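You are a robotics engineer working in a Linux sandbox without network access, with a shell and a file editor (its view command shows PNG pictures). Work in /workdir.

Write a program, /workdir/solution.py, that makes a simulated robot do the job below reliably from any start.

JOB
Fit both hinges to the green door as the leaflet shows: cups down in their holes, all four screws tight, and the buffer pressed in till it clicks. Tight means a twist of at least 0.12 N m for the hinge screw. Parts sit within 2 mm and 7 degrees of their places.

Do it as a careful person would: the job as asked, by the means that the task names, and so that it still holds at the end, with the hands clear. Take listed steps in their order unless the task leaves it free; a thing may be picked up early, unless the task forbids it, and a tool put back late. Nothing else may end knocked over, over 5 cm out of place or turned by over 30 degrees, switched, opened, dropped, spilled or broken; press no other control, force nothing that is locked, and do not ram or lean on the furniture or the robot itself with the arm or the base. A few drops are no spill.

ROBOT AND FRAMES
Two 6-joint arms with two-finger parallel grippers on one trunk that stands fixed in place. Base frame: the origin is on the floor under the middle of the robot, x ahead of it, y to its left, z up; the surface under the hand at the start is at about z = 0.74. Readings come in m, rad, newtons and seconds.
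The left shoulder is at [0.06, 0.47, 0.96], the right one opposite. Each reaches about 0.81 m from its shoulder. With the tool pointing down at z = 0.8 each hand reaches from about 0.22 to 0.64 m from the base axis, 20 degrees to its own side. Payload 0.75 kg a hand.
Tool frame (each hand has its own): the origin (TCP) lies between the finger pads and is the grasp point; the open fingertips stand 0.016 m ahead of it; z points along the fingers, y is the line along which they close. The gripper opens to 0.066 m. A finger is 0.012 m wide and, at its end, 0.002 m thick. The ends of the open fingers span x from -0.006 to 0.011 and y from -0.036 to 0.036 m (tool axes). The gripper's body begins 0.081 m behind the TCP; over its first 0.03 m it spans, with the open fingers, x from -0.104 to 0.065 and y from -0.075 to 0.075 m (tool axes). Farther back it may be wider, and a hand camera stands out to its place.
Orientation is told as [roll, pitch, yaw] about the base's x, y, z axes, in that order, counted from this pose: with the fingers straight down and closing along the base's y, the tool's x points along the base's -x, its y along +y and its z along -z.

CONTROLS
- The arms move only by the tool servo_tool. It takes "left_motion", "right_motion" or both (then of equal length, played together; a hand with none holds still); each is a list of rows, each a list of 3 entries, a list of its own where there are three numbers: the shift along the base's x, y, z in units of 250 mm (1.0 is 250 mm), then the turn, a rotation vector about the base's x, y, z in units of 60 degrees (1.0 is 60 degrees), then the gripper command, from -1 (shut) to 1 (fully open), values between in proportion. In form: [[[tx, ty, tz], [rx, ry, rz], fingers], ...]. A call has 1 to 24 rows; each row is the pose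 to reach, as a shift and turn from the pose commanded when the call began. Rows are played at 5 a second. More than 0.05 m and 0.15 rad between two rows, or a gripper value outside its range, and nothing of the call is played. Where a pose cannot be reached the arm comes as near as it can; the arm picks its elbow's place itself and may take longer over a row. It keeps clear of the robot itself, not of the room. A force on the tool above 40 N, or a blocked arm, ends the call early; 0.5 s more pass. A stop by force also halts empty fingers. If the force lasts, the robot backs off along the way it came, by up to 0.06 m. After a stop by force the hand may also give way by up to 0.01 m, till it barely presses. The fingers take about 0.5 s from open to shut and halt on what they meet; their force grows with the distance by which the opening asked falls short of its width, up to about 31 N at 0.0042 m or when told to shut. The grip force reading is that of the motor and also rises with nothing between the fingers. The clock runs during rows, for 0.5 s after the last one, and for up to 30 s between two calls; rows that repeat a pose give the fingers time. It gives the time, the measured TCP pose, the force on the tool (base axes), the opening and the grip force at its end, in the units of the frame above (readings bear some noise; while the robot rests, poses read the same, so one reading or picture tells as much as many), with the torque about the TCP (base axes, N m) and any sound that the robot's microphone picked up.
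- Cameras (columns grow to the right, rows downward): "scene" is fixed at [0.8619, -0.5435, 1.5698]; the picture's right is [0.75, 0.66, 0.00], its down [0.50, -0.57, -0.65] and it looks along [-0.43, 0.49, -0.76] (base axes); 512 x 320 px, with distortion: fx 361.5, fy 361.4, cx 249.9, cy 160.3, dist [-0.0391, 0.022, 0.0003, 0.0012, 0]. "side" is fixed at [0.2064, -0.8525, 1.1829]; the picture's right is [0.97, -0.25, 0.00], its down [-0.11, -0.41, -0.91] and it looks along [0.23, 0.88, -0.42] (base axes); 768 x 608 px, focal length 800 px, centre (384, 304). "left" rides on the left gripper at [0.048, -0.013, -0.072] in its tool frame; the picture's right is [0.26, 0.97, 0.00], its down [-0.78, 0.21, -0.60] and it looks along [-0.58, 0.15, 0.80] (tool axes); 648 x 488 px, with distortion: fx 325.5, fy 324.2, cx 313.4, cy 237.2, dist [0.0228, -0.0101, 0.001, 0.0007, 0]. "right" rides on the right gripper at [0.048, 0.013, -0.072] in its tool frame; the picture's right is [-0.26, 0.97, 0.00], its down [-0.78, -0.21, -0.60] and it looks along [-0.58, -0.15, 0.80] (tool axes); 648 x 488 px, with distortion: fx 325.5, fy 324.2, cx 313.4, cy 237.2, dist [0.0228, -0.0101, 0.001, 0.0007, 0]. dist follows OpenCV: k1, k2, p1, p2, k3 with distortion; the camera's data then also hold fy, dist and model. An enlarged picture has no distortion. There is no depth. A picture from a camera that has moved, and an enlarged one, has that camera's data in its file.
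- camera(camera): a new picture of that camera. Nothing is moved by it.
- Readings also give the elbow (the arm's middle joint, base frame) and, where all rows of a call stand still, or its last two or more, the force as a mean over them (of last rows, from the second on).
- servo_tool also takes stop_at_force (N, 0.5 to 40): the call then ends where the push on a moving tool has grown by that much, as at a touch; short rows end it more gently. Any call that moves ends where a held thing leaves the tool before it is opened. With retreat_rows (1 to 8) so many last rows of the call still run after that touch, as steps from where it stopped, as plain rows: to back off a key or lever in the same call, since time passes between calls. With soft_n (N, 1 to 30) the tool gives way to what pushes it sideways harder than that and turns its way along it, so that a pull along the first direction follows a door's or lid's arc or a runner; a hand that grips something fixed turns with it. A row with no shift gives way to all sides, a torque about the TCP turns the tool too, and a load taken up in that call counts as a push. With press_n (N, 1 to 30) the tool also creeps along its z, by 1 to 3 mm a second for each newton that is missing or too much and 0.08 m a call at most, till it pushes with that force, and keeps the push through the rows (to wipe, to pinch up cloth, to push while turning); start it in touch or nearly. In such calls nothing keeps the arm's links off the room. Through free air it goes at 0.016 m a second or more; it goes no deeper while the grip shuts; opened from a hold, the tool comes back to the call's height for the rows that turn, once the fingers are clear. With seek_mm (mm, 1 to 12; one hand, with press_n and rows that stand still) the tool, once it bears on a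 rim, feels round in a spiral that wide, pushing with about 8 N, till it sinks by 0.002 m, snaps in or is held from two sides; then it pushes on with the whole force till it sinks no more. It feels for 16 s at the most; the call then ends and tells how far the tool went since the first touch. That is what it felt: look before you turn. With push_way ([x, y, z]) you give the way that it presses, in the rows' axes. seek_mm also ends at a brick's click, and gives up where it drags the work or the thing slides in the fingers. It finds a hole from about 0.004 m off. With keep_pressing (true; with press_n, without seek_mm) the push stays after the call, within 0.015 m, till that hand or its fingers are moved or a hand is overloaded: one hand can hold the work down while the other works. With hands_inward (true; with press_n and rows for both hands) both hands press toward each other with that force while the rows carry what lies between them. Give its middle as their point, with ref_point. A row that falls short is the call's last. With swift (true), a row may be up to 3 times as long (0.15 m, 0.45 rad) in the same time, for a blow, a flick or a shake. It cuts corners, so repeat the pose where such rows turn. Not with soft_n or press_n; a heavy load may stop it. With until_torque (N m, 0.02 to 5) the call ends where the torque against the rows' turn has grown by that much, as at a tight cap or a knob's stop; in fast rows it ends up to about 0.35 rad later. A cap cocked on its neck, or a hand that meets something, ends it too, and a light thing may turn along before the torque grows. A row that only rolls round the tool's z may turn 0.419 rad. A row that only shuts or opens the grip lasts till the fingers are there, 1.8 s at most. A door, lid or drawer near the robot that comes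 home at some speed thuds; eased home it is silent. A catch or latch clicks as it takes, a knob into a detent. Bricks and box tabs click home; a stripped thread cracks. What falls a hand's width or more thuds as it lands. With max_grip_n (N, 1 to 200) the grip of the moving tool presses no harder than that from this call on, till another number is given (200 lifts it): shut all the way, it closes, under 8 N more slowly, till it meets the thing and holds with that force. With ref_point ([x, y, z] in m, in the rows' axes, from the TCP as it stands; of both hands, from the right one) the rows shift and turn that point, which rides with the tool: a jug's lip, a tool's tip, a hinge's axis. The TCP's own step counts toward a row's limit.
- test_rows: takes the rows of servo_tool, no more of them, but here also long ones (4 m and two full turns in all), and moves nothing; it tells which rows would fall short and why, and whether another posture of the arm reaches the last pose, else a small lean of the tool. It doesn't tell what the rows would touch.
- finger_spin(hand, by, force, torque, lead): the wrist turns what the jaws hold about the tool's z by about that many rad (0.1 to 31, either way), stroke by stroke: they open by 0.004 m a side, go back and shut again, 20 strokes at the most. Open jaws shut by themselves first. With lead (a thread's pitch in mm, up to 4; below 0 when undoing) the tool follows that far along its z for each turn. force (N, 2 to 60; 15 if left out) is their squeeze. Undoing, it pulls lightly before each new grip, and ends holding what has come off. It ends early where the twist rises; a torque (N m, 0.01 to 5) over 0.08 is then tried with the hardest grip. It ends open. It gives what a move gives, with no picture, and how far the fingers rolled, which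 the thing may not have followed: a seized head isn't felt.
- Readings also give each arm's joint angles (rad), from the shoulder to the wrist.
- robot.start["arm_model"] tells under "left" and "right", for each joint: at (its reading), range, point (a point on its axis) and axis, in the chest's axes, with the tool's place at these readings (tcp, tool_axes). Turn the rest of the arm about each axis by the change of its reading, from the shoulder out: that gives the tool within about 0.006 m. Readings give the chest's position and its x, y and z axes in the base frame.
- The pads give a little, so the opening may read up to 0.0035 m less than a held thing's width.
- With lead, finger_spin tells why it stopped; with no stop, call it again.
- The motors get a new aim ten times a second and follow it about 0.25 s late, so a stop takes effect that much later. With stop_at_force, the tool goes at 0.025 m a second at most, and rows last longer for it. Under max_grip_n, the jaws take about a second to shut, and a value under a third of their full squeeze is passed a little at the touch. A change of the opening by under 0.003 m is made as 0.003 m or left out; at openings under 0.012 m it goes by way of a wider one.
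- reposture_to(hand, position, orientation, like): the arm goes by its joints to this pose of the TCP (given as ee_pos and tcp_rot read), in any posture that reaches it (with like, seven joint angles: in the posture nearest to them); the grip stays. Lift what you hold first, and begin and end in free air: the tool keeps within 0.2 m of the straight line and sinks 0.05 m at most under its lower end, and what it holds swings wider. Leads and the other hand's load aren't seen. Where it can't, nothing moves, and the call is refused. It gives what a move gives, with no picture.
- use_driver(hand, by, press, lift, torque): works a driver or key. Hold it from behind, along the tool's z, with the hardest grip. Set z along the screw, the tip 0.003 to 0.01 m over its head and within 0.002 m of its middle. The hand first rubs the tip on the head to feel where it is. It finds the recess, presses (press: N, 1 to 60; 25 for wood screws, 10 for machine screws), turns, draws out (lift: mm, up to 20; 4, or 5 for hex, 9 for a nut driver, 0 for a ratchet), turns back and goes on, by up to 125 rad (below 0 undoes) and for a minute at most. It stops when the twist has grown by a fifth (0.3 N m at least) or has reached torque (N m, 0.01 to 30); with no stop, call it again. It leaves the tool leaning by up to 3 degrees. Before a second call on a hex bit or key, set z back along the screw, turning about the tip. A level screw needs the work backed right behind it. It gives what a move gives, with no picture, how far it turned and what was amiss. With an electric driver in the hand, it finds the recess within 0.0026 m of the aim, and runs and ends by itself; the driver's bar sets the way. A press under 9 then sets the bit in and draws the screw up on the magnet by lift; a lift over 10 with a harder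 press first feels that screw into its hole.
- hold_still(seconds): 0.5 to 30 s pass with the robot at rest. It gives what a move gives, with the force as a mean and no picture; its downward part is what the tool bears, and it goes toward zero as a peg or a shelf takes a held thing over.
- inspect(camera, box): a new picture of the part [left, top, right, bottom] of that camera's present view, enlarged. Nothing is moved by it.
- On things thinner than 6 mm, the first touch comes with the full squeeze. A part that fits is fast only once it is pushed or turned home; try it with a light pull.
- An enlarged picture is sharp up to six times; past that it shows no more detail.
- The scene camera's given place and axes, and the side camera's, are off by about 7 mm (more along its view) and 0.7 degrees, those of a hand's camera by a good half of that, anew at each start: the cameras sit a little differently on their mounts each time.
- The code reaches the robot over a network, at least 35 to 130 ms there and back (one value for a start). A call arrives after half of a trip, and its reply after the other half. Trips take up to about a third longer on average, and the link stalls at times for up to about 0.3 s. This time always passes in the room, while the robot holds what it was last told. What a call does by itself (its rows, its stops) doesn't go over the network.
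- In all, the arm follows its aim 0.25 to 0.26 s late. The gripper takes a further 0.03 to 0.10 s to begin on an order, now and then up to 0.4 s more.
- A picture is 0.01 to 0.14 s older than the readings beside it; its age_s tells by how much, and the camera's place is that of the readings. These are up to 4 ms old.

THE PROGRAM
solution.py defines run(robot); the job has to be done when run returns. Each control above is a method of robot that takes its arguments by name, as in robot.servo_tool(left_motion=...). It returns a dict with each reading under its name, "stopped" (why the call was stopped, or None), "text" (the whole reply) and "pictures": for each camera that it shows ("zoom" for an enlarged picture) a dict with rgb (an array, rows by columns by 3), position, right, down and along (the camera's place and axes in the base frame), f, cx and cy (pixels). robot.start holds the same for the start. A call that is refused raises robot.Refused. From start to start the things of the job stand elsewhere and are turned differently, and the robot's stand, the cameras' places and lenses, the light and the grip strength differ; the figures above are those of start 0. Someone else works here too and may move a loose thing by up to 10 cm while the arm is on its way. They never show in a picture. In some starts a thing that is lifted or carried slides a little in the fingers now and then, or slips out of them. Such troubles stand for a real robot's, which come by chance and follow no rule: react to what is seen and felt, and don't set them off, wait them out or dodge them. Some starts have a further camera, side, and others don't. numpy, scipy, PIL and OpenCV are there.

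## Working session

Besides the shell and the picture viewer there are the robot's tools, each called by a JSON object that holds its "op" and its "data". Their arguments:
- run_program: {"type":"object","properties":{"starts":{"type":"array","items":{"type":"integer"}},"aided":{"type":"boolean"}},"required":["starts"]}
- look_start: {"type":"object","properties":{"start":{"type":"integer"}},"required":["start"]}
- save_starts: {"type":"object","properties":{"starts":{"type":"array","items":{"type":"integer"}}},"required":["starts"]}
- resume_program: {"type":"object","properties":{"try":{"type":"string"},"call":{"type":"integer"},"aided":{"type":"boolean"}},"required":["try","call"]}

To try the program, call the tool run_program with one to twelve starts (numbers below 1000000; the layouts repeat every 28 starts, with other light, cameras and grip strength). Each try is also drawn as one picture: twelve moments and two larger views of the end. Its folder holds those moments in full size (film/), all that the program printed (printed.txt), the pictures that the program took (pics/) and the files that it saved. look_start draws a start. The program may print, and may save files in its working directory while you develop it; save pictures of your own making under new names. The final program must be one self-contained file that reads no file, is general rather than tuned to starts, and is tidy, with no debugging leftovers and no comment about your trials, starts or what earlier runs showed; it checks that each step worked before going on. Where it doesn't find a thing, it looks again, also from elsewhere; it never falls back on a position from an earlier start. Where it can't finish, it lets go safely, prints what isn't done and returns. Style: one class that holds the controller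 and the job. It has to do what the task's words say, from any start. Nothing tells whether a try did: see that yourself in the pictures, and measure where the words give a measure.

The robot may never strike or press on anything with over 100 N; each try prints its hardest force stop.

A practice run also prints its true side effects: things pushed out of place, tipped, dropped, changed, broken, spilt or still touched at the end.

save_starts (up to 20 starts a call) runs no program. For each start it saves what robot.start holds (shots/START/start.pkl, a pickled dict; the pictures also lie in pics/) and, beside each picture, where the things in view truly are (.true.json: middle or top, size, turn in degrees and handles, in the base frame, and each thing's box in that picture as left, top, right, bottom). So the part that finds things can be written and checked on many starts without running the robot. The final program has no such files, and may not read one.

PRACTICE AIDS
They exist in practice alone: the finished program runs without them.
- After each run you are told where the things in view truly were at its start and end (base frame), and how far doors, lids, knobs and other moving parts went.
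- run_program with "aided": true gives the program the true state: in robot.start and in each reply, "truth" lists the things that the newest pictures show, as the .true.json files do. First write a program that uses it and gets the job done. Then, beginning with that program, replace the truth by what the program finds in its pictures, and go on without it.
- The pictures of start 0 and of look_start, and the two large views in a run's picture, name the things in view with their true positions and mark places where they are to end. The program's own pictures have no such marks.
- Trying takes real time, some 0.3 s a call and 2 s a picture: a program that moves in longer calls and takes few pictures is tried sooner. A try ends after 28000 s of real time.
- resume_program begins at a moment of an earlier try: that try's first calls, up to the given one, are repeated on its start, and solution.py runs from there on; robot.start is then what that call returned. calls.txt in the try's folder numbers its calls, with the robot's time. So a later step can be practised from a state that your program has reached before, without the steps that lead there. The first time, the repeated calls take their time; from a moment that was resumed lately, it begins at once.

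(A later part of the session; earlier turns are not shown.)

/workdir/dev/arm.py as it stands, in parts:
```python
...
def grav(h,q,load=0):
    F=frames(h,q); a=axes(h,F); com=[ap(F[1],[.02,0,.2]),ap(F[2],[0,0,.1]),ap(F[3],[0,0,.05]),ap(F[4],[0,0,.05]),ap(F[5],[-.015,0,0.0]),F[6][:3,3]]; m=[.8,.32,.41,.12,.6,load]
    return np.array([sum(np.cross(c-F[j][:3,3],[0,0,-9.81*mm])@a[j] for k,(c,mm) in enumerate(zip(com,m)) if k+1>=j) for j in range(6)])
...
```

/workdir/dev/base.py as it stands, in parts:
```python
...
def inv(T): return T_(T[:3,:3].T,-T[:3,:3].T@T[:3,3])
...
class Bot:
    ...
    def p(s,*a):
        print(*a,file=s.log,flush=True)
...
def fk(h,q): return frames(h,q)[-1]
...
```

View /workdir/tmp/a.png

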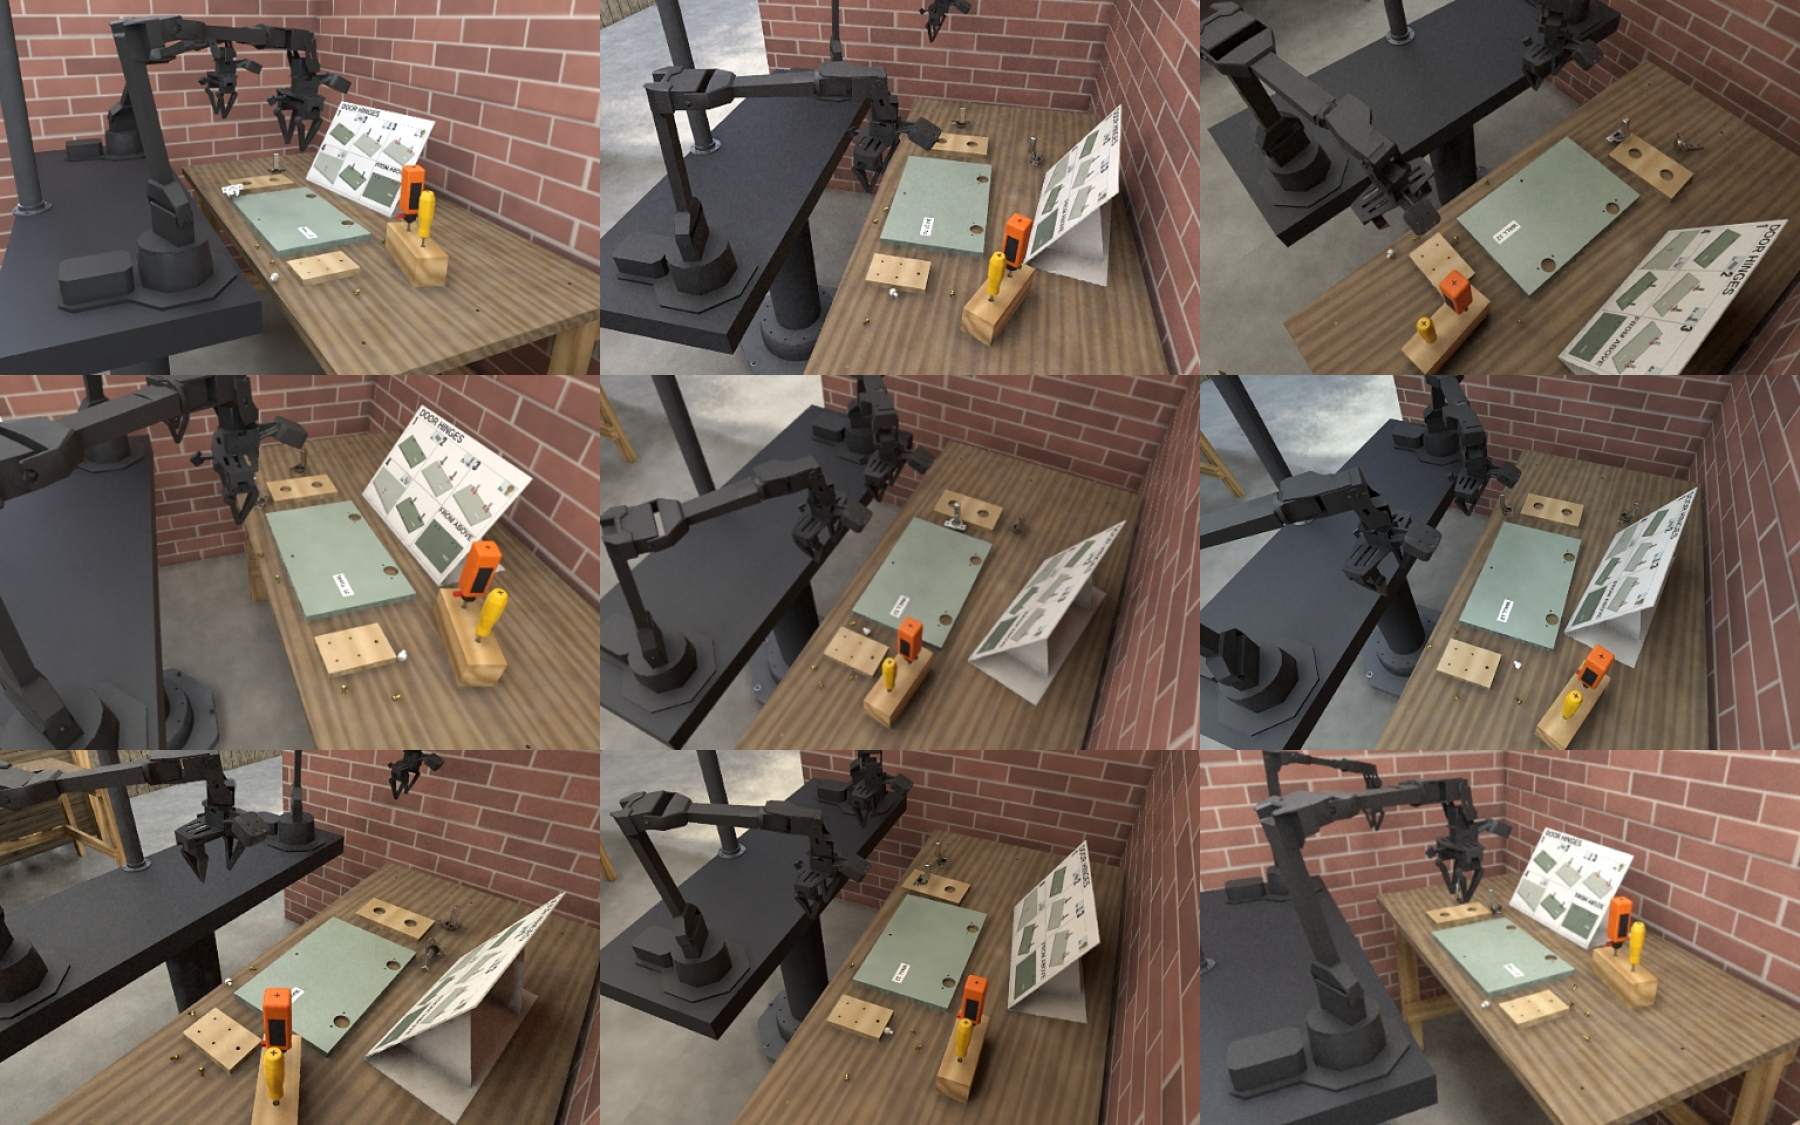

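```bash
mkdir -p /workdir/src; cd /workdir/src; cat > a_geometry.py <<'E'
"""Fit two concealed hinges, their four screws and a buffer to the green door.

The hand cameras find everything by matching shapes, and the door serves as the target on
which both arms are calibrated.  Whatever one grip cannot bring to its place is laid down on
the door and taken again, by either arm.  Screws are stood in their pilot holes with the
fingers and run in with the electric driver, which starts when it is pushed.

Poses are 4 x 4 matrices in the base frame, lengths are in metres, shapes are drawn in mm.
"""
from types import SimpleNamespace as Record

import cv2
import numpy as np
from numpy.linalg import inv, norm
from scipy.optimize import least_squares
from scipy.spatial import ConvexHull
from scipy.spatial.transform import Rotation

MM, DEG = 1e-3, np.pi / 180
UP = np.array([0.0, 0.0, 1.0])
TABLE = 0.74


# ---------------------------------------------------------------------------------- geometry

def shift(*offset):
    pose = np.eye(4)
    pose[:3, 3] = np.hstack(offset)
    return pose


def turn(*vector):
    pose = np.eye(4)
    pose[:3, :3] = cv2.Rodrigues(np.hstack(vector).astype(float))[0]
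    return pose


def rx(angle):
    return turn(angle, 0, 0)


def ry(angle):
    return turn(0, angle, 0)


def rz(angle):
    return turn(0, 0, angle)


def twist(x):
    """Pose from a rotation vector and a shift."""
    return shift(x[3:]) @ turn(x[:3])


def untwist(pose):
    return np.r_[Rotation.from_matrix(pose[:3, :3]).as_rotvec(), pose[:3, 3]]


def carry(pose, points):
    return np.asarray(points, float) @ pose[:3, :3].T + pose[:3, 3]


def offset(a, b, point=(0, 0, 0)):
    """Shift of a riding point, then turn, in base axes, that lead from pose a to pose b."""
    return np.r_[carry(b, point) - carry(a, point), untwist(b @ inv(a))[:3]]


def heading(pose):
    return np.arctan2(pose[1, 0], pose[0, 0])


def circle(count):
    return np.arange(count) * 2 * np.pi / count


def box_distance(points, pose, half):
    d = abs((points - pose[:3, 3]) @ pose[:3, :3]) - half
    return norm(np.maximum(d, 0), axis=-1) + np.minimum(d.max(-1), 0)


# -------------------------------------------------------------------------------------- arms

SIDES = {"left": 1, "right": -1}
SHOULDER = np.array([0.06, 0.47, 0.96])
ELBOW, FOREARM, HAND = np.array([0.05955, 0.0, 0.3]), 0.3, 0.1997
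ELBOW_SET = np.arctan2(ELBOW[0], ELBOW[2])
LOWEST = np.array([-3.054, -1.815, 0.035, -3.054, -1.8326, -3.054])
HIGHEST = np.array([3.054, 1.2217, 3.1067, 3.054, 2.199, 3.054])
JOINT_AXES = (2, 1, 1, 2, 1, 2)
MASSES = ((0.8, (0.02, 0, 0.2)), (0.32, (0, 0, 0.1)), (0.41, (0, 0, 0.05)),
          (0.12, (0, 0, 0.05)), (0.6, (-0.015, 0, -0.095)))
GIVE = np.array([3, 3.05, 2.8, 5, 5, 5]) * 1e-3          # rad per N m at each joint
PARKED = np.array([0.1, -0.9, 2.3, 0.0, 1.3, 0.0])
DOWN = ry(np.pi)                                         # the tool with its fingers down
CAMERA = {"left": twist([-0.5439, -0.4187, 1.2643, 0.04828, -0.01277, -0.07266]),
          "right": twist([-0.4485, -0.5827, 1.7593, 0.04824, 0.01277, -0.07203])}
OPEN, PAD = 0.066, 0.0035                                # widest opening; pads' middle in x
BODY = [(shift(-0.03, 0, 0.805), np.array([0.22, 0.66, 0.035]))] + [
    (shift(0.06, y, 0.9), np.array([0.08, 0.08, 0.1])) for y in (-0.47, 0.47)]


def senses(side):
    return np.array([-side, 1, 1, -side, 1, -side])


def frames(side, joints):
    """Poses of the six links for any stack of joint angles; the last one is the tool."""
    angles = np.asarray(joints) * senses(side)
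    origins = (SHOULDER * [1, side, 1], 0 * UP, ELBOW, 0.2 * UP, 0.1 * UP, HAND * UP)
    pose, poses = np.eye(4), []
    for j, (axis, origin) in enumerate(zip(JOINT_AXES, origins)):
        link = np.tile(shift(origin), angles.shape[:-1] + (1, 1))
        a, b = (axis + 1) % 3, (axis + 2) % 3
        link[..., a, a] = link[..., b, b] = np.cos(angles[..., j])
        link[..., b, a] = np.sin(angles[..., j])
        link[..., a, b] = -link[..., b, a]
        pose = pose @ link
        poses.append(pose)
    return poses


def forward(side, joints):
    return frames(side, joints)[-1]


def jacobian(side, joints, point=(0, 0, 0), link=5):
    poses = np.array(frames(side, joints))
    axes = poses[range(6), :3, JOINT_AXES] * senses(side)[:, None]
    axes[link + 1:] = 0
    return np.hstack([np.cross(axes, carry(poses[link], point) - poses[:, :3, 3]), axes]).T


def gravity(side, joints, load):
    """Torque of the arm's own weight and its load about each joint."""
    masses = [*enumerate(MASSES, 1), (5, (load, (0, 0, 0)))]
    return sum(-9.81 * m * jacobian(side, joints, at, link)[2] for link, (m, at) in masses)


def nearest(side, tool, joints):
    """Joint angles for a tool pose close to the given ones."""
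    for _ in range(6):
        jac = jacobian(side, joints)
        error = offset(forward(side, joints), tool)
        joints = joints + np.linalg.solve(jac.T @ jac + 1e-6 * np.eye(6), jac.T @ error)
    return joints


def inverse(side, tools):
    """Both wrist postures for a stack of tool poses, and how awkward each one is."""
    x, y, z = np.moveaxis(tools[..., :3, 3] - HAND * tools[..., :3, 2] - SHOULDER * [1, side, 1], -1, 0)
    upper, waist = norm(ELBOW), np.arctan2(y, x)
    bend = np.arccos(np.clip((x * x + y * y + z * z - upper ** 2 - FOREARM ** 2) / (2 * upper * FOREARM), -1, 1))
    lift = np.arctan2(np.hypot(x, y), z) - np.arctan2(FOREARM * np.sin(bend), upper + FOREARM * np.cos(bend))
    c, s, cp, sp = np.cos(waist), np.sin(waist), np.cos(lift + bend), np.sin(lift + bend)
    forearm = np.stack([c * cp, s * cp, -sp, -s, c, 0 * c, c * sp, s * sp, cp], -1).reshape(x.shape + (3, 3))
    m = forearm @ tools[..., :3, :3]
    joints = np.array([np.stack([waist, lift - ELBOW_SET, bend + ELBOW_SET,
                                 np.arctan2(k * m[..., 1, 2], k * m[..., 0, 2]),
                                 k * np.arccos(np.clip(m[..., 2, 2], -1, 1)),
                                 np.arctan2(k * m[..., 2, 1], -k * m[..., 2, 0])], -1)
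                       for k in (1, -1)]) * senses(side)
    room = np.minimum(joints - LOWEST, HIGHEST - joints)[..., [0, 1, 3, 4, 5]].min(-1)
    strain = (shortfall(bend, 1.0, 0.4) * 2 + shortfall(np.pi - bend, 0.9, 0.5)
              + shortfall(room, 0.4, 0.14) + shortfall(abs(joints[..., 4]), 0.5, 0.22))
    return joints, strain


def shortfall(value, easy, least):
    """Cost that is zero above easy, one at least and infinite below it."""
    return np.where(value < least, np.inf, (np.maximum(easy - value, 0) / (easy - least)) ** 2)


def hand_balls(opening):
    """Spheres (x, y, z, radius) in the tool frame that cover the fingers, gripper and camera."""
    balls = [[tip + (root - tip) * f, s * (opening / 2 + 0.001 + 0.016 * f), 0.015 - 0.069 * f, 0.0002 + 0.0125 * f]
             for s in (1, -1) for tip, root in ((-0.001, -0.02), (0.008, 0.021))
             for f in (0, 0.07, 0.15, 0.25, 0.38, 0.52, 0.68, 0.85, 1)]
    balls += [[x, s * (opening / 2 + 0.017), -0.069, 0.016] for x in (-0.01, 0.01) for s in (1, -1)]
    balls += [[x, y, -0.09, 0.019] for x in (-0.007, 0.007) for y in np.linspace(-0.064, 0.064, 8)]
    balls += [[0.052, y, -0.086, 0.017] for y in (-0.013, 0.013)]
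    balls += [[x, y, z, 0.02] for x, z in ((-0.098, -0.117), (-0.076, -0.128), (-0.052, -0.128))
              for y in (-0.01, 0.01)]
    return np.array(balls + [[-0.008, 0, -0.118, 0.035], [0, 0, -0.155, 0.037], [0, 0, -0.195, 0.039]])


def spread(poses, balls):
    return balls[:, :3] @ np.swapaxes(poses[..., :3, :3], -1, -2) + poses[..., None, :3, 3]


def clearance(side, joints, balls, boxes):
    """Least distance of hand and forearm from the table and the boxes, for each posture."""
    poses = frames(side, joints)
    forearm = np.array([[0, 0, z, 0.036] for z in np.arange(0.04, 0.29, 0.04)])
    points = np.concatenate([spread(poses[5], balls), spread(poses[2], forearm)], -2)
    radii = np.r_[balls[:, 3], forearm[:, 3]]
    distance = points[..., 2] - TABLE
    for pose, half in BODY + boxes:
        close = ((points - pose[:3, 3]) ** 2).sum(-1) < (norm(half) + 0.08) ** 2
        distance[close] = np.minimum(distance[close], box_distance(points[close], pose, half))
    return (distance - radii).min(-1)


def between(a, b, step):
    return a + (b - a) * np.linspace(0, 1, int(abs(b - a).max() / step) + 2)[1:, None]


def route(start, goal, room, rng, margin=0.025):
    """Corners of a free path in joint space, found with two random trees, or None."""
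    ends = np.array([start, goal])
    tight = room(ends) - 0.002

    def free(a, b):
        joints = between(a, b, 0.03)
        needed = (tight + 0.06 * abs(joints[:, None] - ends).max(2)).min(1)
        return (room(joints) > np.minimum(needed, margin)).all()

    def branch(tree, i):
        return [] if i < 0 else branch(tree, tree[i][1]) + [tree[i][0]]

    if free(start, goal):
        return [start, goal]
    trees = [[(start, -1)], [(goal, -1)]]
    for count in range(1200):
        scatter = rng.normal(0, 0.15 + count / 1000, 6) * [0.5, 1, 1, 1, 1, 1] - [0, 0.15, 0.1, 0, 0, 0]
        new = np.clip(start + (goal - start) * rng.random() + scatter, LOWEST + 0.15, HIGHEST - 0.15)
        new[2] = np.clip(new[2], 0.6, 2.75)
        for second, tree in enumerate(trees[::1 - 2 * (count % 2)]):
            i = np.argmin(norm([node - new for node, _ in tree], axis=1))
            step = new - tree[i][0]
            new = new if second else tree[i][0] + step * min(1, 0.6 / abs(step).max())
            if not free(tree[i][0], new):
                break
            tree.append((new, i))
        else:
            path = branch(trees[0], len(trees[0]) - 1) + branch(trees[1], len(trees[1]) - 1)[-2::-1]
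            corners = [0]
            while corners[-1] < len(path) - 1:
                i = corners[-1]
                corners.append(next(j for j in range(len(path) - 1, i, -1) if j == i + 1 or free(path[i], path[j])))
            return [path[i] for i in corners]
    return None


E
cat > b_shapes.py <<'E'
# ------------------------------------------------------------------------------------ shapes

def lathe(*profile, at=(0, 0), sides=24):
    """Corners of a body turned about z from (radius, height) pairs."""
    return MM * np.array([[at[0] + r * np.cos(a), at[1] + r * np.sin(a), z]
                          for r, z in profile for a in circle(sides)])


def cuboid(xs, ys, zs, rounding=0.0):
    corners = np.array([[x, y, z] for x in xs for y in ys for z in zs], float)
    bulge = np.vstack([np.eye(3), (1 - np.eye(3)) * 0.707]) - 1
    points = corners[:, None] + np.sign(corners - corners.mean(0))[:, None] * rounding * bulge
    return MM * np.unique(points.reshape(-1, 3), axis=0)


def pinches(centres, leans, width, opening, depths, flips=(1,), spin=0, cost=lambda lean: 0):
    """Grips across a thing's y (turned by spin), the fingers leaning from its -z toward its x.

    With flip 1 the camera rides on the side to which the fingers lean, with -1 on the other.
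    """
    return [Record(tool=shift(np.array(centre) * MM) @ rz(spin) @ ry(-lean * DEG) @ DOWN
                   @ rz(np.pi * (flip * lean >= 0)) @ shift(-PAD, 0, -depth * MM),
                   width=width * MM, opening=opening * MM, cost=cost(abs(lean)) + extra)
            for centre in centres for lean in leans for flip in flips for depth, extra in depths.items()]


def shape(name, look, parts, marks=(), spacing=1.5 * MM, **more):
    """A rigid thing made of convex parts, with outlines (marks) drawn on its faces.

    Its edges are kept as points with their direction and the normals of the two faces there.
    """
    rows, planes = [], []

    def add(a, b, first, second, sharp):
        count = max(1, round(norm(b - a) / spacing))
        rows.extend(np.r_[a + (b - a) * (i + 0.5) / count, (b - a) / norm(b - a), first, second, sharp]
                    for i in range(count))

    for part in parts:
        hull = ConvexHull(part)
        planes.append(np.unique(hull.equations.round(6), axis=0))
        for i, (corners, neighbours) in enumerate(zip(hull.simplices, hull.neighbors)):
            for k, j in enumerate(neighbours):
                first, second = hull.equations[[i, j], :3]
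                if j > i and first @ second < 0.9999:
                    add(*part[np.delete(corners, k)], first, second, look == "any" and first @ second < 0.5)
    for outline, normal in marks:
        for a, b in zip(outline, np.roll(outline, -1, 0)):
            inward = 0.01 * (outline.mean(0) - (a + b) / 2)
            add(a, b, normal + inward, normal + inward, True)
    rows, corners = np.array(rows), np.vstack(parts)
    hull = [rows[0, :3]]
    for _ in range(40):
        hull.append(rows[norm(rows[:, None, :3] - hull, axis=2).min(1).argmax(), :3])
    return Record(name=name, look=look, parts=parts, planes=planes, corners=corners, hull=np.array(hull),
                  points=rows[:, :3], along=rows[:, 3:6], first=rows[:, 6:9], second=rows[:, 9:12],
                  sharp=rows[:, 12] > 0, middle=(corners.min(0) + corners.max(0)) / 2,
                  size=norm(np.ptp(corners, axis=0)),
                  boxes=[(shift((p.min(0) + p.max(0)) / 2), np.ptp(p, axis=0) / 2) for p in parts], **more)


def resting(kind, attitude, x, y, level):
    """Pose of a thing turned as given, its middle over x, y and its lowest point on a level."""
    middle = carry(attitude, kind.middle)
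    return shift(x - middle[0], y - middle[1], level - carry(attitude, kind.corners)[:, 2].min()) @ attitude


def both_ways(*leans):
    return [sense * lean for lean in leans for sense in (1, -1)]


BOARD = 0.018                                             # thickness of the door and the flat blocks
CUPS = [shift(0.107, y, 0) for y in (-0.1148, 0.1148)]    # in the door's frame: x to its hinge edge
EYES = [np.array([-0.0095, y, 0]) for y in (-0.024, 0.024)]   # screw holes in the hinge's frame
BUFFER_HOLE = np.array([-0.105, 0, 0])

DOOR = shape(
    "door", "green", [cuboid((-130, 130), (-198.5, 198.5), (-18, 0))],
    [(lathe((17.7, 0), sides=48) + cup[:3, 3], UP) for cup in CUPS]
    + [(lathe((2.6, 0), sides=12) + carry(cup, eye), UP) for cup in CUPS for eye in EYES]
    + [(lathe((4, 0), sides=16) + BUFFER_HOLE, UP)], spacing=2.5 * MM)

HINGE = shape(
    "hinge", "any",
    [cuboid((11, 25.7), (-8.5, 8.5), (16.1, 74), 2.2),
     carry(shift(0.006, 0, 0) @ ry(20 * DEG), cuboid((-3.5, 3.5), (-6.8, 6.8), (0, 24))),
     lathe((15.6, -11.5), (17.1, -10), (17.1, 0), sides=32), lathe((20.2, 0), (20.2, 1.5), sides=32),
     cuboid((-18.1, -0.8), (17, 32.8), (0, 1.5)), cuboid((-18.1, -0.8), (-32.8, -17), (0, 1.5)),
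     cuboid((-18.1, -13.8), (-17, 17), (0, 1.5))],
    [(lathe((3.5, 1.5), sides=16) + eye, UP) for eye in EYES] + [(lathe((14.3, 1.5), sides=32), UP)],
    rests=[np.eye(4), ry(90 * DEG)], round=False, mass=0.08, lift=0.035, back=0.035,
    grips=pinches([(18.4, 0, 58)], range(-85, 86, 10), 17, 44, {7: 0, 12: 0.3}, (1, -1))
    + pinches([(18.4, 0, 62)], range(-85, 86, 10), 14.7, 44, {7: 0.4}, (1, -1), np.pi / 2))

SCREW = shape(
    "screw", "brass", [lathe((5.5, 13), (5.5, 15.8), (4.3, 17)), lathe((2.2, 0), (2.9, 0.9), (2.9, 13))],
    spacing=0.7 * MM, rests=[ry(76.7 * DEG), ry(np.pi)], round=True, mass=0, lift=0.025, back=0.015,
    grips=pinches([(0, 0, 14.5)], both_ways(*range(32, 153, 6)), 11, 24, {13: 0}, (-1,)))

BUFFER = shape(
    "buffer", "white", [lathe((8, 9.5), (8, 16.5), (5.8, 20)), lathe((3, 0), (4, 2), (4, 9.5))],
    spacing=0.9 * MM, rests=[ry(90 * DEG), ry(np.pi)], round=True, mass=0, lift=0.025, back=0.015,
    grips=pinches([(0, 0, 14)], both_ways(*range(32, 153, 6)), 16, 30, {12: 0}, (-1,)))

DRIVER = shape(
    "driver", "any",
    [cuboid((-21, 21), (-21, 21), (112.3, 220.4), 5.5), lathe((7.5, 86), (15, 100), (15, 112.3)),
     cuboid((-31.3, 21), (-3.7, 3.7), (98, 106)), lathe((0.8, 0), (3.1, 6), (3.1, 86), sides=12)],
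    [(MM * np.array([[-13.5, y, 125.4], [13.5, y, 125.4], [13.5, y, 190.5], [-13.5, y, 190.5]]),
      np.array([0, y / 21, 0])) for y in (-21, 21)],
    spacing=2 * MM, rests=[ry(90 * DEG), rx(90 * DEG), rx(-90 * DEG)], round=False, mass=0.37, lift=0.03, back=0.05,
    grips=[grip for spin in (0, np.pi / 2) for grip in
           pinches([(0, 0, 150)], both_ways(50, 60, 70, 80, 90), 42, 66, {6: spin / 3}, spin=spin)])

TOOL_BLOCK = shape("tool block", "tan", [cuboid((-35, 35), (-95, 95), (0, 70))], spacing=4 * MM)
HINGE_BLOCK = shape("hinge block", "tan", [cuboid((-100, 100), (-55, 55), (0, 18))], spacing=4 * MM)
SCREW_BLOCK = shape("screw block", "tan", [cuboid((-70, 70), (-45, 45), (0, 18))], spacing=4 * MM)
HAND_DRIVER = shape("hand driver", "yellow", [lathe((11, 90), (16, 150), (14, 196), sides=8)], spacing=4 * MM)


E
cat > d_motion.py <<'E'
# ----------------------------------------------------------------------------------- the job

class Fitter:
    """Drives the two arms and does the job.  A step that fails raises RuntimeError."""

    def __init__(self, robot):
        self.robot, self.readings = robot, dict(robot.start)
        self.rng = np.random.default_rng(0)
        self.door, self.things = None, []
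        self.arms = [Record(name=name, side=side, bias=np.zeros(6), mount=np.eye(4), trim=np.zeros(6),
                            opening=OPEN, held=None, grip=None, parked=False, views=[],
                            lens=robot.start["pictures"][name]) for name, side in SIDES.items()]
        for arm in self.arms:
            arm.command = forward(arm.side, self.motor_aim(arm, self.joints(arm)))

    # ---- readings

    def call(self, control, **arguments):
        reply = getattr(self.robot, control)(**arguments)
        self.readings.update(reply)
        return reply

    def read_pose(self, arm):
        pose = shift(self.readings[arm.name + "_ee_pos"])
        pose[:3, :3] = Rotation.from_euler("xyz", self.readings[arm.name + "_tcp_rot"]).as_matrix()
        return pose @ DOWN

    def joints(self, arm):
        """True joint angles; the pose reading refines the coarser angle readings."""
        joints = np.delete(self.readings[arm.name + "_joint angles"], 2)
        weights = np.repeat([1e4, 2e3], 3)
        jac = jacobian(arm.side, joints) * weights[:, None]
        error = offset(forward(arm.side, joints), self.read_pose(arm)) * weights
        return joints + np.linalg.solve(jac.T @ jac + np.eye(6) / 0.002 ** 2, jac.T @ error) + arm.bias

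    def tool(self, arm):
        return forward(arm.side, self.joints(arm))

    def width(self, arm):
        return self.readings[arm.name + "_width"]

    # ---- moving

    def weight(self, arm, joints):
        return gravity(arm.side, joints, arm.held.kind.mass if arm.held else 0)

    def motor_aim(self, arm, joints):
        """What to ask of the soft joints so that they come to rest at these true angles."""
        return joints - arm.bias - GIVE * self.weight(arm, joints) + arm.trim

    def play(self, arm, aims, **options):
        """Send motor aims, one a row, with rows put in where a step would be too long."""
        last, poses = nearest(arm.side, arm.command, self.joints(arm) - arm.bias), []
        for aim in aims:
            step = offset(forward(arm.side, last), forward(arm.side, aim))
            count = int(max(norm(step[:3]) / 0.04, norm(step[3:]) / 0.12)) + 1
            poses.extend(forward(arm.side, np.linspace(last, aim, count + 1)[1:]))
            last = aim
        for first in range(0, len(poses), 24):
            steps = [offset(arm.command, pose) for pose in poses[first:first + 24]]
            self.servo(arm, steps, poses[first:first + 24][-1], **options)

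    def servo(self, arm, steps, command, **options):
        fingers = 2 * arm.opening / OPEN - 1
        rows = [[(s[:3] / 0.25).tolist(), (s[3:] / (60 * DEG)).tolist(), fingers] for s in steps]
        stopped = self.call("servo_tool", **{arm.name + "_motion": rows}, **options)["stopped"]
        arm.command = self.read_pose(arm) if stopped else command
        if arm.held and (self.width(arm) < 0.4 * arm.grip.width or "left the tool" in (stopped or "")):
            thing, arm.held = arm.held, None
            thing.pose = self.tool(arm) @ arm.grip.hold
            raise RuntimeError(f"the {thing.kind.name} left the fingers")
        if stopped:
            raise RuntimeError(f"the {arm.name} arm was stopped: {stopped}")

    def fingers(self, arm, opening, rows=4):
        if opening != arm.opening:
            arm.opening = opening
            self.servo(arm, np.zeros((rows, 6)), arm.command)

    def follow(self, arm, path):
        arm.parked = False
        self.play(arm, [self.motor_aim(arm, joints) for joints in [*path, path[-1]]])

    def line(self, arm, goal, step=0.015):
        """Move the tool in a straight line."""
        path, start = [self.joints(arm)], self.tool(arm)
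        way = offset(start, goal)
        count = int(max(norm(way[:3]) / step, norm(way[3:]) / 0.06)) + 1
        for part in np.arange(1, count + 1) / count:
            pose = shift(start[:3, 3] + way[:3] * part) @ turn(way[3:] * part) @ shift(-start[:3, 3]) @ start
            path.append(nearest(arm.side, pose, path[-1]))
        if abs(np.diff(path, axis=0)).max() > 0.5 or path[-1][2] < ELBOW_SET + 0.1:
            raise RuntimeError(f"a straight move is out of the {arm.name} arm's reach")
        self.follow(arm, path[1:])

    def obstacles(self, *but):
        things = [thing for thing in [self.door, *self.things] if thing and thing.pose is not None
                  and not any(thing is other for other in (*but, *(arm.held for arm in self.arms)))]
        return [(thing.pose @ pose, half) for thing in things for pose, half in thing.kind.boxes]

    def balls(self, arm):
        if not arm.held:
            return hand_balls(arm.opening)
        load = carry(arm.grip.hold, arm.held.kind.hull)
        return np.vstack([hand_balls(arm.grip.width), np.c_[load, np.zeros(len(load))]])

    def travel(self, arm, goal):
        """Go to a posture by a free path, with the other arm out of the way."""
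        for other in self.arms:
            if other is not arm and goal is not PARKED:
                self.park(other)
        balls, boxes = self.balls(arm), self.obstacles()
        corners = route(self.joints(arm), goal, lambda joints: clearance(arm.side, joints, balls, boxes), self.rng)
        if corners is None:
            raise RuntimeError(f"the {arm.name} arm finds no free way")
        arm.trim = np.zeros(6)
        self.follow(arm, np.vstack([between(a, b, 0.09) for a, b in zip(corners, corners[1:])]))
        if abs(self.joints(arm) - goal).max() > 0.15:
            self.reposture(arm, goal)

    def reposture(self, arm, goal):
        aim = self.motor_aim(arm, goal)
        pose = forward(arm.side, aim)
        stopped = self.call("reposture_to", hand=arm.name, position=pose[:3, 3].tolist(),
                            orientation=Rotation.from_matrix((pose @ DOWN)[:3, :3]).as_euler("xyz").tolist(),
                            like=np.insert(aim, 2, 0).tolist())["stopped"]
        arm.command = self.read_pose(arm) if stopped else pose
        if abs(self.joints(arm) - goal).max() > 0.15:
            raise RuntimeError(f"the {arm.name} arm does not reach its posture")

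    def park(self, arm):
        if not arm.parked:
            self.travel(arm, PARKED)
            arm.parked = True

    def dab(self, arm, goal, point, way=-UP, deep=0.0, gain=0.6):
        """Draw back a little and come at a pose afresh, then aim deeper if told to.

        Every joint arrives from the same side each time, so that its friction repeats, and
        the arm's trim learns from the miss.  Returns by how much the tool's point missed.
        """
        joints = nearest(arm.side, goal, self.joints(arm))
        weights = np.repeat([1, 0.05], 3)
        jac = jacobian(arm.side, joints, point) * weights[:, None]
        cure = np.linalg.solve(jac.T @ jac + 0.012 ** 2 * np.eye(6), jac.T) * weights
        ahead = cure[:, :3] @ way
        friction = MM * (np.array([5, 2, 2.5, 3, 3, 4]) + [0, 1.6, 1.6, 0, 0, 0] * abs(self.weight(arm, joints)))
        sense = np.where(ahead > -0.15, 1, -1)
        aim = self.motor_aim(arm, joints) + sense * friction
        back = aim - 0.004 * ahead - sense * (2 * friction + 0.003)
        depths = np.r_[-0.004, -0.002, np.linspace(0, deep, 1 + int(np.ceil(deep / 0.003)))]
        self.play(arm, [back, back] + [aim + ahead * depth for depth in depths])
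        error = offset(self.tool(arm), goal, point)
        miss = -error[:3]
        if deep:
            error[:3] -= way * (error[:3] @ way)
        arm.trim = arm.trim + gain * cure @ error
        return miss

    def settle(self, arm, goal, point, tolerance=0.8 * MM, tries=4):
        """Bring a point of the tool closely to its place in free air."""
        for gain in (1, 0.7, 0.5, 0.4, 0.4, 0.4)[:tries]:
            if norm(self.dab(arm, goal, point, gain=gain)) < tolerance:
                break

    def push(self, arm, goal, point, force, rows=3):
        """Hold a pose while the joints' give presses the point on with about this force."""
        joints = nearest(arm.side, goal, self.joints(arm))
        aim = self.motor_aim(arm, joints) + GIVE * (jacobian(arm.side, joints, point)[:3].T @ force)
        last = nearest(arm.side, arm.command, joints - arm.bias)
        self.play(arm, [*between(last, aim, 0.02)] + [aim] * rows)

    def postures(self, arm, tools, balls, boxes, room=(0.0, 0.012)):
        """Best posture and its cost for each run of tool poses (last axis but two) in a stack."""
        joints, cost = inverse(arm.side, tools)
        cost = cost.mean(-1) / 2 + cost[..., 0] / 2
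        cost[abs(joints - joints[..., :1, :]).max((-1, -2)) > 0.7] = np.inf
        usable = np.isfinite(cost)
        if usable.any():
            space = clearance(arm.side, joints[usable], balls, boxes).min(-1)
            cost[usable] += shortfall(space, room[1], room[0])
        cost += 0.06 * abs(joints[..., 0, :] - self.joints(arm)).sum(-1) + 0.08 * abs(joints[..., 0, 3])
        return np.where((cost[0] <= cost[1])[..., None, None], *joints), cost.min(0)

E
cat > e_look.py <<'E'
    # ---- looking

    def picture(self, arm, point=None, size=None):
        """A picture from a hand's camera, enlarged to a field of some size round a point."""
        rows, columns = arm.lens["rgb"].shape[:2]
        width, middle = columns, np.array([columns, rows]) / 2
        if point is not None:
            x, y, z = carry(inv(self.tool(arm) @ arm.mount @ CAMERA[arm.name]), point)
            if z < 0.02:
                raise RuntimeError("the place to be seen is not before the camera")
            middle = np.array([x, y]) / z * arm.lens["f"] + [arm.lens["cx"], arm.lens["cy"]]
            width = np.clip(arm.lens["f"] * size / z * columns / rows, columns / 6, columns)
        span = np.array([width, width * rows / columns])
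        corner = np.clip(middle - span / 2, 0, [columns, rows] - span)
        data = self.call("inspect", camera=arm.name, box=np.r_[corner, corner + span].astype(int).tolist())
        data = data["pictures"]["zoom"]
        told = shift(data["position"])
        u, _, v = np.linalg.svd(np.array([data["right"], data["down"], data["along"]]).T)
        told[:3, :3] = u @ v
        picture = Record(rgb=np.asarray(data["rgb"]), f=data["f"], centre=np.array([data["cx"], data["cy"]]),
                         read=nearest(arm.side, told @ inv(CAMERA[arm.name]), self.joints(arm) - arm.bias),
                         opening=self.width(arm), cache={}, blockers=[])
        return self.place_picture(arm, picture)

    def place_picture(self, arm, picture):
        picture.tool = forward(arm.side, picture.read + arm.bias)
        picture.pose = picture.tool @ arm.mount @ CAMERA[arm.name]
        return picture

    def viewpoints(self, arm, point, distance, tilts, azimuths=circle(12)):
        """Postures that show a point just beyond the fingertips, with their costs."""
        sight = inv(arm.mount @ CAMERA[arm.name] @ rx(14 * DEG) @ shift(0, 0, distance))
        looks = np.array([shift(point) @ rz(a) @ ry(-t * DEG) @ DOWN for a in azimuths for t in tilts])
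        tools = looks[:, None] @ np.array([rz(roll) @ sight for roll in circle(16)])
        joints, cost = self.postures(arm, tools.reshape(-1, 1, 4, 4), self.balls(arm), self.obstacles(), (0.02, 0.04))
        return joints[:, 0], cost

E
cat > ../build.sh <<'E'
#!/bin/bash
cd /workdir; cat src/[a-z]_*.py > dev/sol.py
E
chmod +x ../build.sh; ../build.sh; cd ../dev; time python3 -c "
from sol import *
import base,arm as A
q=np.array([.3,.2,1.5,.4,-.7,1.])
for n,s in SIDES.items():
    print(abs(forward(s,q)-base.fk(n,q)).max(), abs(gravity(s,q,.3)-A.grav(n,q,.3)).max(), abs(jacobian(s,q,(.1,0,0))-A.jac(n,q,(.1,0,0))).max(), inverse(s,forward(s,q)[None]), forward(s,PARKED)[:3].round(2))
print([(k.name,len(k.points),len(getattr(k,'grips',[]))) for k in (DOOR,HINGE,SCREW,BUFFER,DRIVER)])
"
```

```text
2.220446049250313e-16 1.7763568394002505e-15 2.220446049250313e-16 (array([[[ 0.3       ,  0.2       ,  1.5       , -2.74159265,
          0.7       , -2.14159265]],

       [[ 0.3       ,  0.2       ,  1.5       ,  0.4       ,
         -0.7       ,  1.        ]]]), array([[0.11349812],
       [0.        ]])) [[-0.9   0.1   0.43  0.24]
 [ 0.09  1.   -0.04  0.45]
 [-0.43  0.   -0.9   1.06]]
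2.220446049250313e-16 1.7763568394002505e-15 2.220446049250313e-16 (array([[[ 0.3       ,  0.2       ,  1.5       , -2.74159265,
          0.7       , -2.14159265]],

       [[ 0.3       ,  0.2       ,  1.5       ,  0.4       ,
         -0.7       ,  1.        ]]]), array([[0.11349812],
       [0.        ]])) [[-0.9  -0.1   0.43  0.24]
 [-0.09  1.    0.04 -0.45]
 [-0.43  0.   -0.9   1.06]]
[('door', 1240, 0), ('hinge', 1872, 108), ('screw', 816, 42), ('buffer', 768, 42), ('driver', 2472, 20)]
real	0m1.278s
user	0m1.165s
sys	0m0.153s
```

```bash
cd /workdir/dev; cat > hx.py <<'E'
import pickle,time,json,glob,traceback,os
from sol import *
import sol
np.set_printoptions(linewidth=200,suppress=True,precision=2)
def sheet(ims,name='a',cols=4,w=384):
    ims=[cv2.resize(np.ascontiguousarray(i if i.ndim==3 else np.dstack([i]*3)),(w,int(round(w*ims[0].shape[0]/ims[0].shape[1]))),interpolation=cv2.INTER_AREA) for i in ims]
    while len(ims)%cols: ims.append(ims[0]*0)
    cv2.imwrite('/workdir/tmp/'+name+'.png',np.vstack([np.hstack(ims[i:i+cols]) for i in range(0,len(ims),cols)])[...,::-1])
def log(*a):
    with open('log.txt','a') as f: print(*a,file=f)
def save(n,o): pickle.dump(o,open(n+'.pkl','wb'))
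def load(n): return pickle.load(open(n,'rb'))
def start_no(): return int(os.getcwd().split('start')[-1])
def truths(s):
    th={}
    for f in glob.glob(f'/workdir/shots/{s%28}/pics/*.true.json'):
        for t in json.load(open(f))['things']: th[(t['name'],tuple(t['centre']))]=t
    return list(th.values())
E
cat > exp.py <<'E'
from hx import *
SURVEY=((.50,.00,-45,15,0.),(.62,.15,-30,20,1.5),(.68,.38,-10,20,-1.5),(.45,.50,20,5,0),(.42,.22,-45,5,2.3),(.52,.10,-80,30,-1),(.52,.05,-20,30,1))
def run(robot):
    t0=time.time(); F=Fitter(robot); th={}
    F.things=[Record(pose=shift(.85,0,.87),kind=Record(boxes=[(np.eye(4),np.array([.5,.9,.13]))]))]
    for arm in F.arms: F.park(arm); F.fingers(arm,0)
    for arm in F.arms:
        for x,y,az,tilt,roll in SURVEY:
            q,c=F.viewpoints(arm,[x,y*arm.side,TABLE],.42,[tilt],[az*DEG*arm.side]); i=np.argmin(c+.5*abs(q[:,5]-roll))
            if not np.isfinite(c[i]): log('none',arm.name,x,y); continue
            F.travel(arm,q[i]); arm.views.append(F.picture(arm)); log(arm.name,q[i],round(c[i],2),abs(F.joints(arm)-q[i]).max().round(3))
            for t in F.readings['truth']: th[(t['name'],tuple(np.round(t['centre'],2)))]=t
    save('survey',([a.views for a in F.arms],list(th.values()))); log(time.time()-t0,F.readings['t'])
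E
```

```text
(no output)
```

{"op": "run_program", "data": {"starts": [101,104,106,108], "aided": true}}

```text
start 101: the program ran to its end; ended at 103 s after 40 calls; force stops 0; side effects: none; picture: runs/032_start101/film.png
truly, at the start (base frame, m): concealed hinge middle [0.656, 0.429, 0.783], turned -154.0 degrees; concealed hinge middle [0.675, 0.249, 0.762], turned -160.0 degrees; hinge screw middle [0.337, -0.243, 0.744], turned -153.0 degrees; hinge screw middle [0.47, -0.327, 0.744], turned -88.0 degrees; hinge screw middle [0.342, -0.051, 0.744], turned 88.0 degrees; hinge screw middle [0.402, -0.339, 0.744], turned 179.0 degrees; door buffer middle [0.335, -0.126, 0.748], turned -18.0 degrees; electric cross screwdriver middle [0.595, -0.243, 0.899], turned -54.0 degrees; screw block middle [0.445, -0.25, 0.749], turned -90.0 degrees; way bar (green end pushed in: it drives in; red: o middle [0.592, -0.246, 0.848], slid to 0.005 (shut -0.005, open 0.005); electric cross screwdriver shaft middle [0.596, -0.243, 0.795], turned to -0.0 degrees (shut 0.0, open 360.0); cross screwdriver middle [0.646, -0.31, 0.841], turned -54.0 degrees; tool block middle [0.621, -0.277, 0.775], turned -54.0 degrees; wall unit door middle [0.505, 0.05, 0.749], turned -90.0 degrees
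truly, at the end (base frame, m): concealed hinge middle [0.656, 0.429, 0.783], turned -154.0 degrees; concealed hinge middle [0.675, 0.249, 0.762], turned -160.0 degrees; hinge screw middle [0.337, -0.243, 0.744], turned -153.0 degrees; hinge screw middle [0.47, -0.327, 0.744], turned -88.0 degrees; hinge screw middle [0.342, -0.051, 0.744], turned 88.0 degrees; hinge screw middle [0.402, -0.339, 0.744], turned 179.0 degrees; door buffer middle [0.335, -0.126, 0.748], turned -18.0 degrees; electric cross screwdriver middle [0.595, -0.243, 0.899], turned -54.0 degrees; way bar (green end pushed in: it drives in; red: o middle [0.592, -0.246, 0.848], slid to 0.005 (shut -0.005, open 0.005); screw block middle [0.445, -0.25, 0.749], turned -90.0 degrees; electric cross screwdriver shaft middle [0.596, -0.243, 0.795], turned to -0.0 degrees (shut 0.0, open 360.0); wall unit door middle [0.505, 0.05, 0.749], turned -90.0 degrees; cross screwdriver middle [0.646, -0.31, 0.841], turned -54.0 degrees; tool block middle [0.621, -0.277, 0.775], turned -54.0 degrees; hinge block middle [0.515, 0.36, 0.749], turned -90.0 degrees
truly, parts that move: way bar (green end pushed in: it drives in; red: o slides from -5 (shut) to 5 (open) mm: 5 at the start, 5 to 5 on the way, 5 at the end; electric cross screwdriver shaft turns from 0 (shut) to 360 (open) degrees: -0 at the start, -0 to -0 on the way, -0 at the end

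start 104: the program ran to its end; ended at 104 s after 41 calls; force stops 0; side effects: none; picture: runs/032_start104/film.png
truly, at the start (base frame, m): concealed hinge middle [0.397, 0.18, 0.789], turned -94.0 degrees; concealed hinge middle [0.414, 0.33, 0.783], turned 93.0 degrees; hinge screw middle [0.344, -0.247, 0.744], turned -159.0 degrees; hinge screw middle [0.487, -0.56, 0.744], turned 161.0 degrees; hinge screw middle [0.605, -0.425, 0.744], turned -85.0 degrees; hinge screw middle [0.58, -0.387, 0.744], turned -64.0 degrees; door buffer middle [0.526, -0.412, 0.748], turned -6.0 degrees; screw block middle [0.445, -0.4, 0.749], turned -90.0 degrees; wall unit door middle [0.505, -0.1, 0.749], turned -90.0 degrees; hinge block middle [0.444, 0.177, 0.749], turned -94.0 degrees; electric cross screwdriver middle [0.708, -0.382, 0.899], turned -88.0 degrees; way bar (green end pushed in: it drives in; red: o middle [0.703, -0.382, 0.848], slid to 0.005 (shut -0.005, open 0.005); cross screwdriver middle [0.712, -0.465, 0.841], turned -88.0 degrees; electric cross screwdriver shaft middle [0.709, -0.382, 0.795], turned to -0.0 degrees (shut 0.0, open 360.0); tool block middle [0.711, -0.424, 0.775], turned -88.0 degrees
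truly, at the end (base frame, m): concealed hinge middle [0.397, 0.18, 0.789], turned -94.0 degrees; concealed hinge middle [0.414, 0.33, 0.783], turned 93.0 degrees; hinge screw middle [0.344, -0.247, 0.744], turned -159.0 degrees; hinge screw middle [0.487, -0.56, 0.744], turned 161.0 degrees; hinge screw middle [0.605, -0.425, 0.744], turned -85.0 degrees; hinge screw middle [0.58, -0.387, 0.744], turned -64.0 degrees; door buffer middle [0.526, -0.412, 0.748], turned -6.0 degrees; wall unit door middle [0.505, -0.1, 0.749], turned -90.0 degrees; screw block middle [0.445, -0.4, 0.749], turned -90.0 degrees; hinge block middle [0.444, 0.177, 0.749], turned -94.0 degrees; electric cross screwdriver middle [0.708, -0.382, 0.899], turned -88.0 degrees
truly, parts that move: way bar (green end pushed in: it drives in; red: o slides from -5 (shut) to 5 (open) mm: 5 at the start, 5 to 5 on the way, 5 at the end; electric cross screwdriver shaft turns from 0 (shut) to 360 (open) degrees: -0 at the start, -0 to -0 on the way, -0 at the end

start 106: the program ran to its end; ended at 99 s after 40 calls; force stops 0; side effects: none; picture: runs/032_start106/film.png
truly, at the start (base frame, m): concealed hinge middle [0.431, 0.338, 0.763], turned 53.0 degrees; concealed hinge middle [0.64, 0.192, 0.783], turned -166.0 degrees; hinge screw middle [0.492, -0.578, 0.744], turned -102.0 degrees; hinge screw middle [0.374, -0.535, 0.744], turned 50.0 degrees; hinge screw middle [0.412, -0.319, 0.744], turned 75.0 degrees; hinge screw middle [0.556, -0.345, 0.744], turned 60.0 degrees; door buffer middle [0.351, -0.376, 0.748], turned 60.0 degrees; screw block middle [0.445, -0.4, 0.749], turned -90.0 degrees; electric cross screwdriver middle [0.638, -0.384,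 0.899], turned -73.0 degrees; way bar (green end pushed in: it drives in; red: o middle [0.634, -0.386, 0.848], slid to 0.005 (shut -0.005, open 0.005); cross screwdriver middle [0.663, -0.465, 0.841], turned -73.0 degrees; electric cross screwdriver shaft middle [0.639, -0.384, 0.795], turned to -0.0 degrees (shut 0.0, open 360.0); tool block middle [0.651, -0.425, 0.775], turned -73.0 degrees; hinge block middle [0.485, 0.224, 0.749], turned -88.0 degrees; wall unit door middle [0.505, -0.1, 0.749], turned -90.0 degrees
truly, at the end (base frame, m): concealed hinge middle [0.431, 0.338, 0.763], turned 53.0 degrees; concealed hinge middle [0.64, 0.192, 0.783], turned -166.0 degrees; hinge screw middle [0.492, -0.578, 0.744], turned -102.0 degrees; hinge screw middle [0.374, -0.535, 0.744], turned 50.0 degrees; hinge screw middle [0.412, -0.319, 0.744], turned 75.0 degrees; hinge screw middle [0.556, -0.345, 0.744], turned 60.0 degrees; door buffer middle [0.351, -0.376, 0.748], turned 60.0 degrees; wall unit door middle [0.505, -0.1, 0.749], turned -90.0 degrees; electric cross screwdriver middle [0.638, -0.384, 0.899], turned -73.0 degrees; screw block middle [0.445, -0.4, 0.749], turned -90.0 degrees; way bar (green end pushed in: it drives in; red: o middle [0.634, -0.386, 0.848], slid to 0.005 (shut -0.005, open 0.005)
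truly, parts that move: way bar (green end pushed in: it drives in; red: o slides from -5 (shut) to 5 (open) mm: 5 at the start, 5 to 5 on the way, 5 at the end; electric cross screwdriver shaft turns from 0 (shut) to 360 (open) degrees: -0 at the start, -0 to -0 on the way, -0 at the end

start 108: the program ran to its end; ended at 106 s after 41 calls; force stops 0; side effects: none; picture: runs/032_start108/film.png
truly, at the start (base frame, m): concealed hinge middle [0.682, 0.311, 0.783], turned 100.0 degrees; concealed hinge middle [0.38, 0.41, 0.762], turned -2.0 degrees; hinge screw middle [0.392, -0.414, 0.744], turned -137.0 degrees; hinge screw middle [0.546, -0.449, 0.744], turned -136.0 degrees; hinge screw middle [0.573, -0.229, 0.744], turned -149.0 degrees; hinge screw middle [0.333, -0.17, 0.744], turned 149.0 degrees; door buffer middle [0.354, -0.393, 0.748], turned 47.0 degrees; wall unit door middle [0.505, 0.0, 0.749], turned -90.0 degrees; screw block middle [0.445, -0.3, 0.749], turned -90.0 degrees; electric cross screwdriver middle [0.69, -0.25, 0.899], turned -90.0 degrees; cross screwdriver middle [0.692, -0.333, 0.841], turned -90.0 degrees; way bar (green end pushed in: it drives in; red: o middle [0.686, -0.25, 0.848], slid to 0.005 (shut -0.005, open 0.005); electric cross screwdriver shaft middle [0.691, -0.25, 0.795], turned to -0.0 degrees (shut 0.0, open 360.0); tool block middle [0.692, -0.292, 0.775], turned -90.0 degrees; hinge block middle [0.513, 0.346, 0.749], turned -96.0 degrees
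truly, at the end (base frame, m): concealed hinge middle [0.682, 0.311, 0.783], turned 100.0 degrees; concealed hinge middle [0.38, 0.41, 0.762], turned -2.0 degrees; hinge screw middle [0.392, -0.414, 0.744], turned -137.0 degrees; hinge screw middle [0.546, -0.449, 0.744], turned -136.0 degrees; hinge screw middle [0.573, -0.229, 0.744], turned -149.0 degrees; hinge screw middle [0.333, -0.17, 0.744], turned 149.0 degrees; door buffer middle [0.354, -0.393, 0.748], turned 47.0 degrees; wall unit door middle [0.505, 0.0, 0.749], turned -90.0 degrees; screw block middle [0.445, -0.3, 0.749], turned -90.0 degrees; electric cross screwdriver middle [0.69, -0.25, 0.899], turned -90.0 degrees; way bar (green end pushed in: it drives in; red: o middle [0.686, -0.25, 0.848], slid to 0.005 (shut -0.005, open 0.005); electric cross screwdriver shaft middle [0.691, -0.25, 0.795], turned to -0.0 degrees (shut 0.0, open 360.0); cross screwdriver middle [0.692, -0.333, 0.841], turned -90.0 degrees; hinge block middle [0.513, 0.346, 0.749], turned -96.0 degrees; tool block middle [0.692, -0.292, 0.775], turned -90.0 degrees
truly, parts that move: way bar (green end pushed in: it drives in; red: o slides from -5 (shut) to 5 (open) mm: 5 at the start, 5 to 5 on the way, 5 at the end; electric cross screwdriver shaft turns from 0 (shut) to 360 (open) degrees: -0 at the start, -0 to -0 on the way, -0 at the end
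```

```bash
cd /workdir; d=$(ls -d runs/* | tail -1); cat $d/log.txt; for d in $(ls -d runs/* | tail -4); do tail -1 $d/log.txt; ls -l --time-style=full-iso $d/survey.pkl; done; cd dev; python3 -c "
from hx import *
V,th=load('../$d/survey.pkl'); sheet([p.rgb for v in V for p in v],'a',5,360)"
```

```text
left [0.65 0.43 1.06 0.43 1.31 1.48] 0.44 0.022
left [0.32 0.29 1.33 0.51 1.14 1.31] 0.12 0.009
left [ 0.34  0.34  1.22 -0.46  1.33 -1.54] 0.29 0.026
left [-0.19  0.23  1.26  0.2   1.9   0.33] 0.39 0.011
left [ 0.42 -0.13  1.76  0.33  1.16  2.04] 0.27 0.015
left [ 0.43  0.4   1.09  0.11  1.58 -1.22] 1.19 0.029
left [0.82 0.28 1.28 0.06 1.37 0.56] 1.04 0.006
right [0.65 0.43 1.06 0.43 1.31 1.47] 0.44 0.01
right [0.32 0.29 1.33 0.51 1.15 1.31] 0.11 0.013
right [ 0.34  0.34  1.22 -0.46  1.33 -1.54] 0.29 0.015
right [-0.19  0.23  1.26  0.2   1.9   0.33] 0.4 0.01
right [ 0.42 -0.13  1.76  0.33  1.16  2.04] 0.27 0.01
right [ 0.43  0.4   1.08  0.11  1.58 -1.22] 1.14 0.01
right [0.82 0.28 1.28 0.06 1.37 0.56] 0.99 0.013
69.12796664237976 105.8
66.21620345115662 102.8
-rw-r--r-- 1 agent agent 13291723 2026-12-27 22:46:13.038228881 +0000 runs/032_start101/survey.pkl
67.02129364013672 103.5
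-rw-r--r-- 1 agent agent 13291742 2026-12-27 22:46:13.382228866 +0000 runs/032_start104/survey.pkl
65.38034582138062 98.4
-rw-r--r-- 1 agent agent 13291755 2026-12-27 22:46:12.214228918 +0000 runs/032_start106/survey.pkl
69.12796664237976 105.8
-rw-r--r-- 1 agent agent 13291723 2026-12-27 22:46:13.914228842 +0000 runs/032_start108/survey.pkl
```

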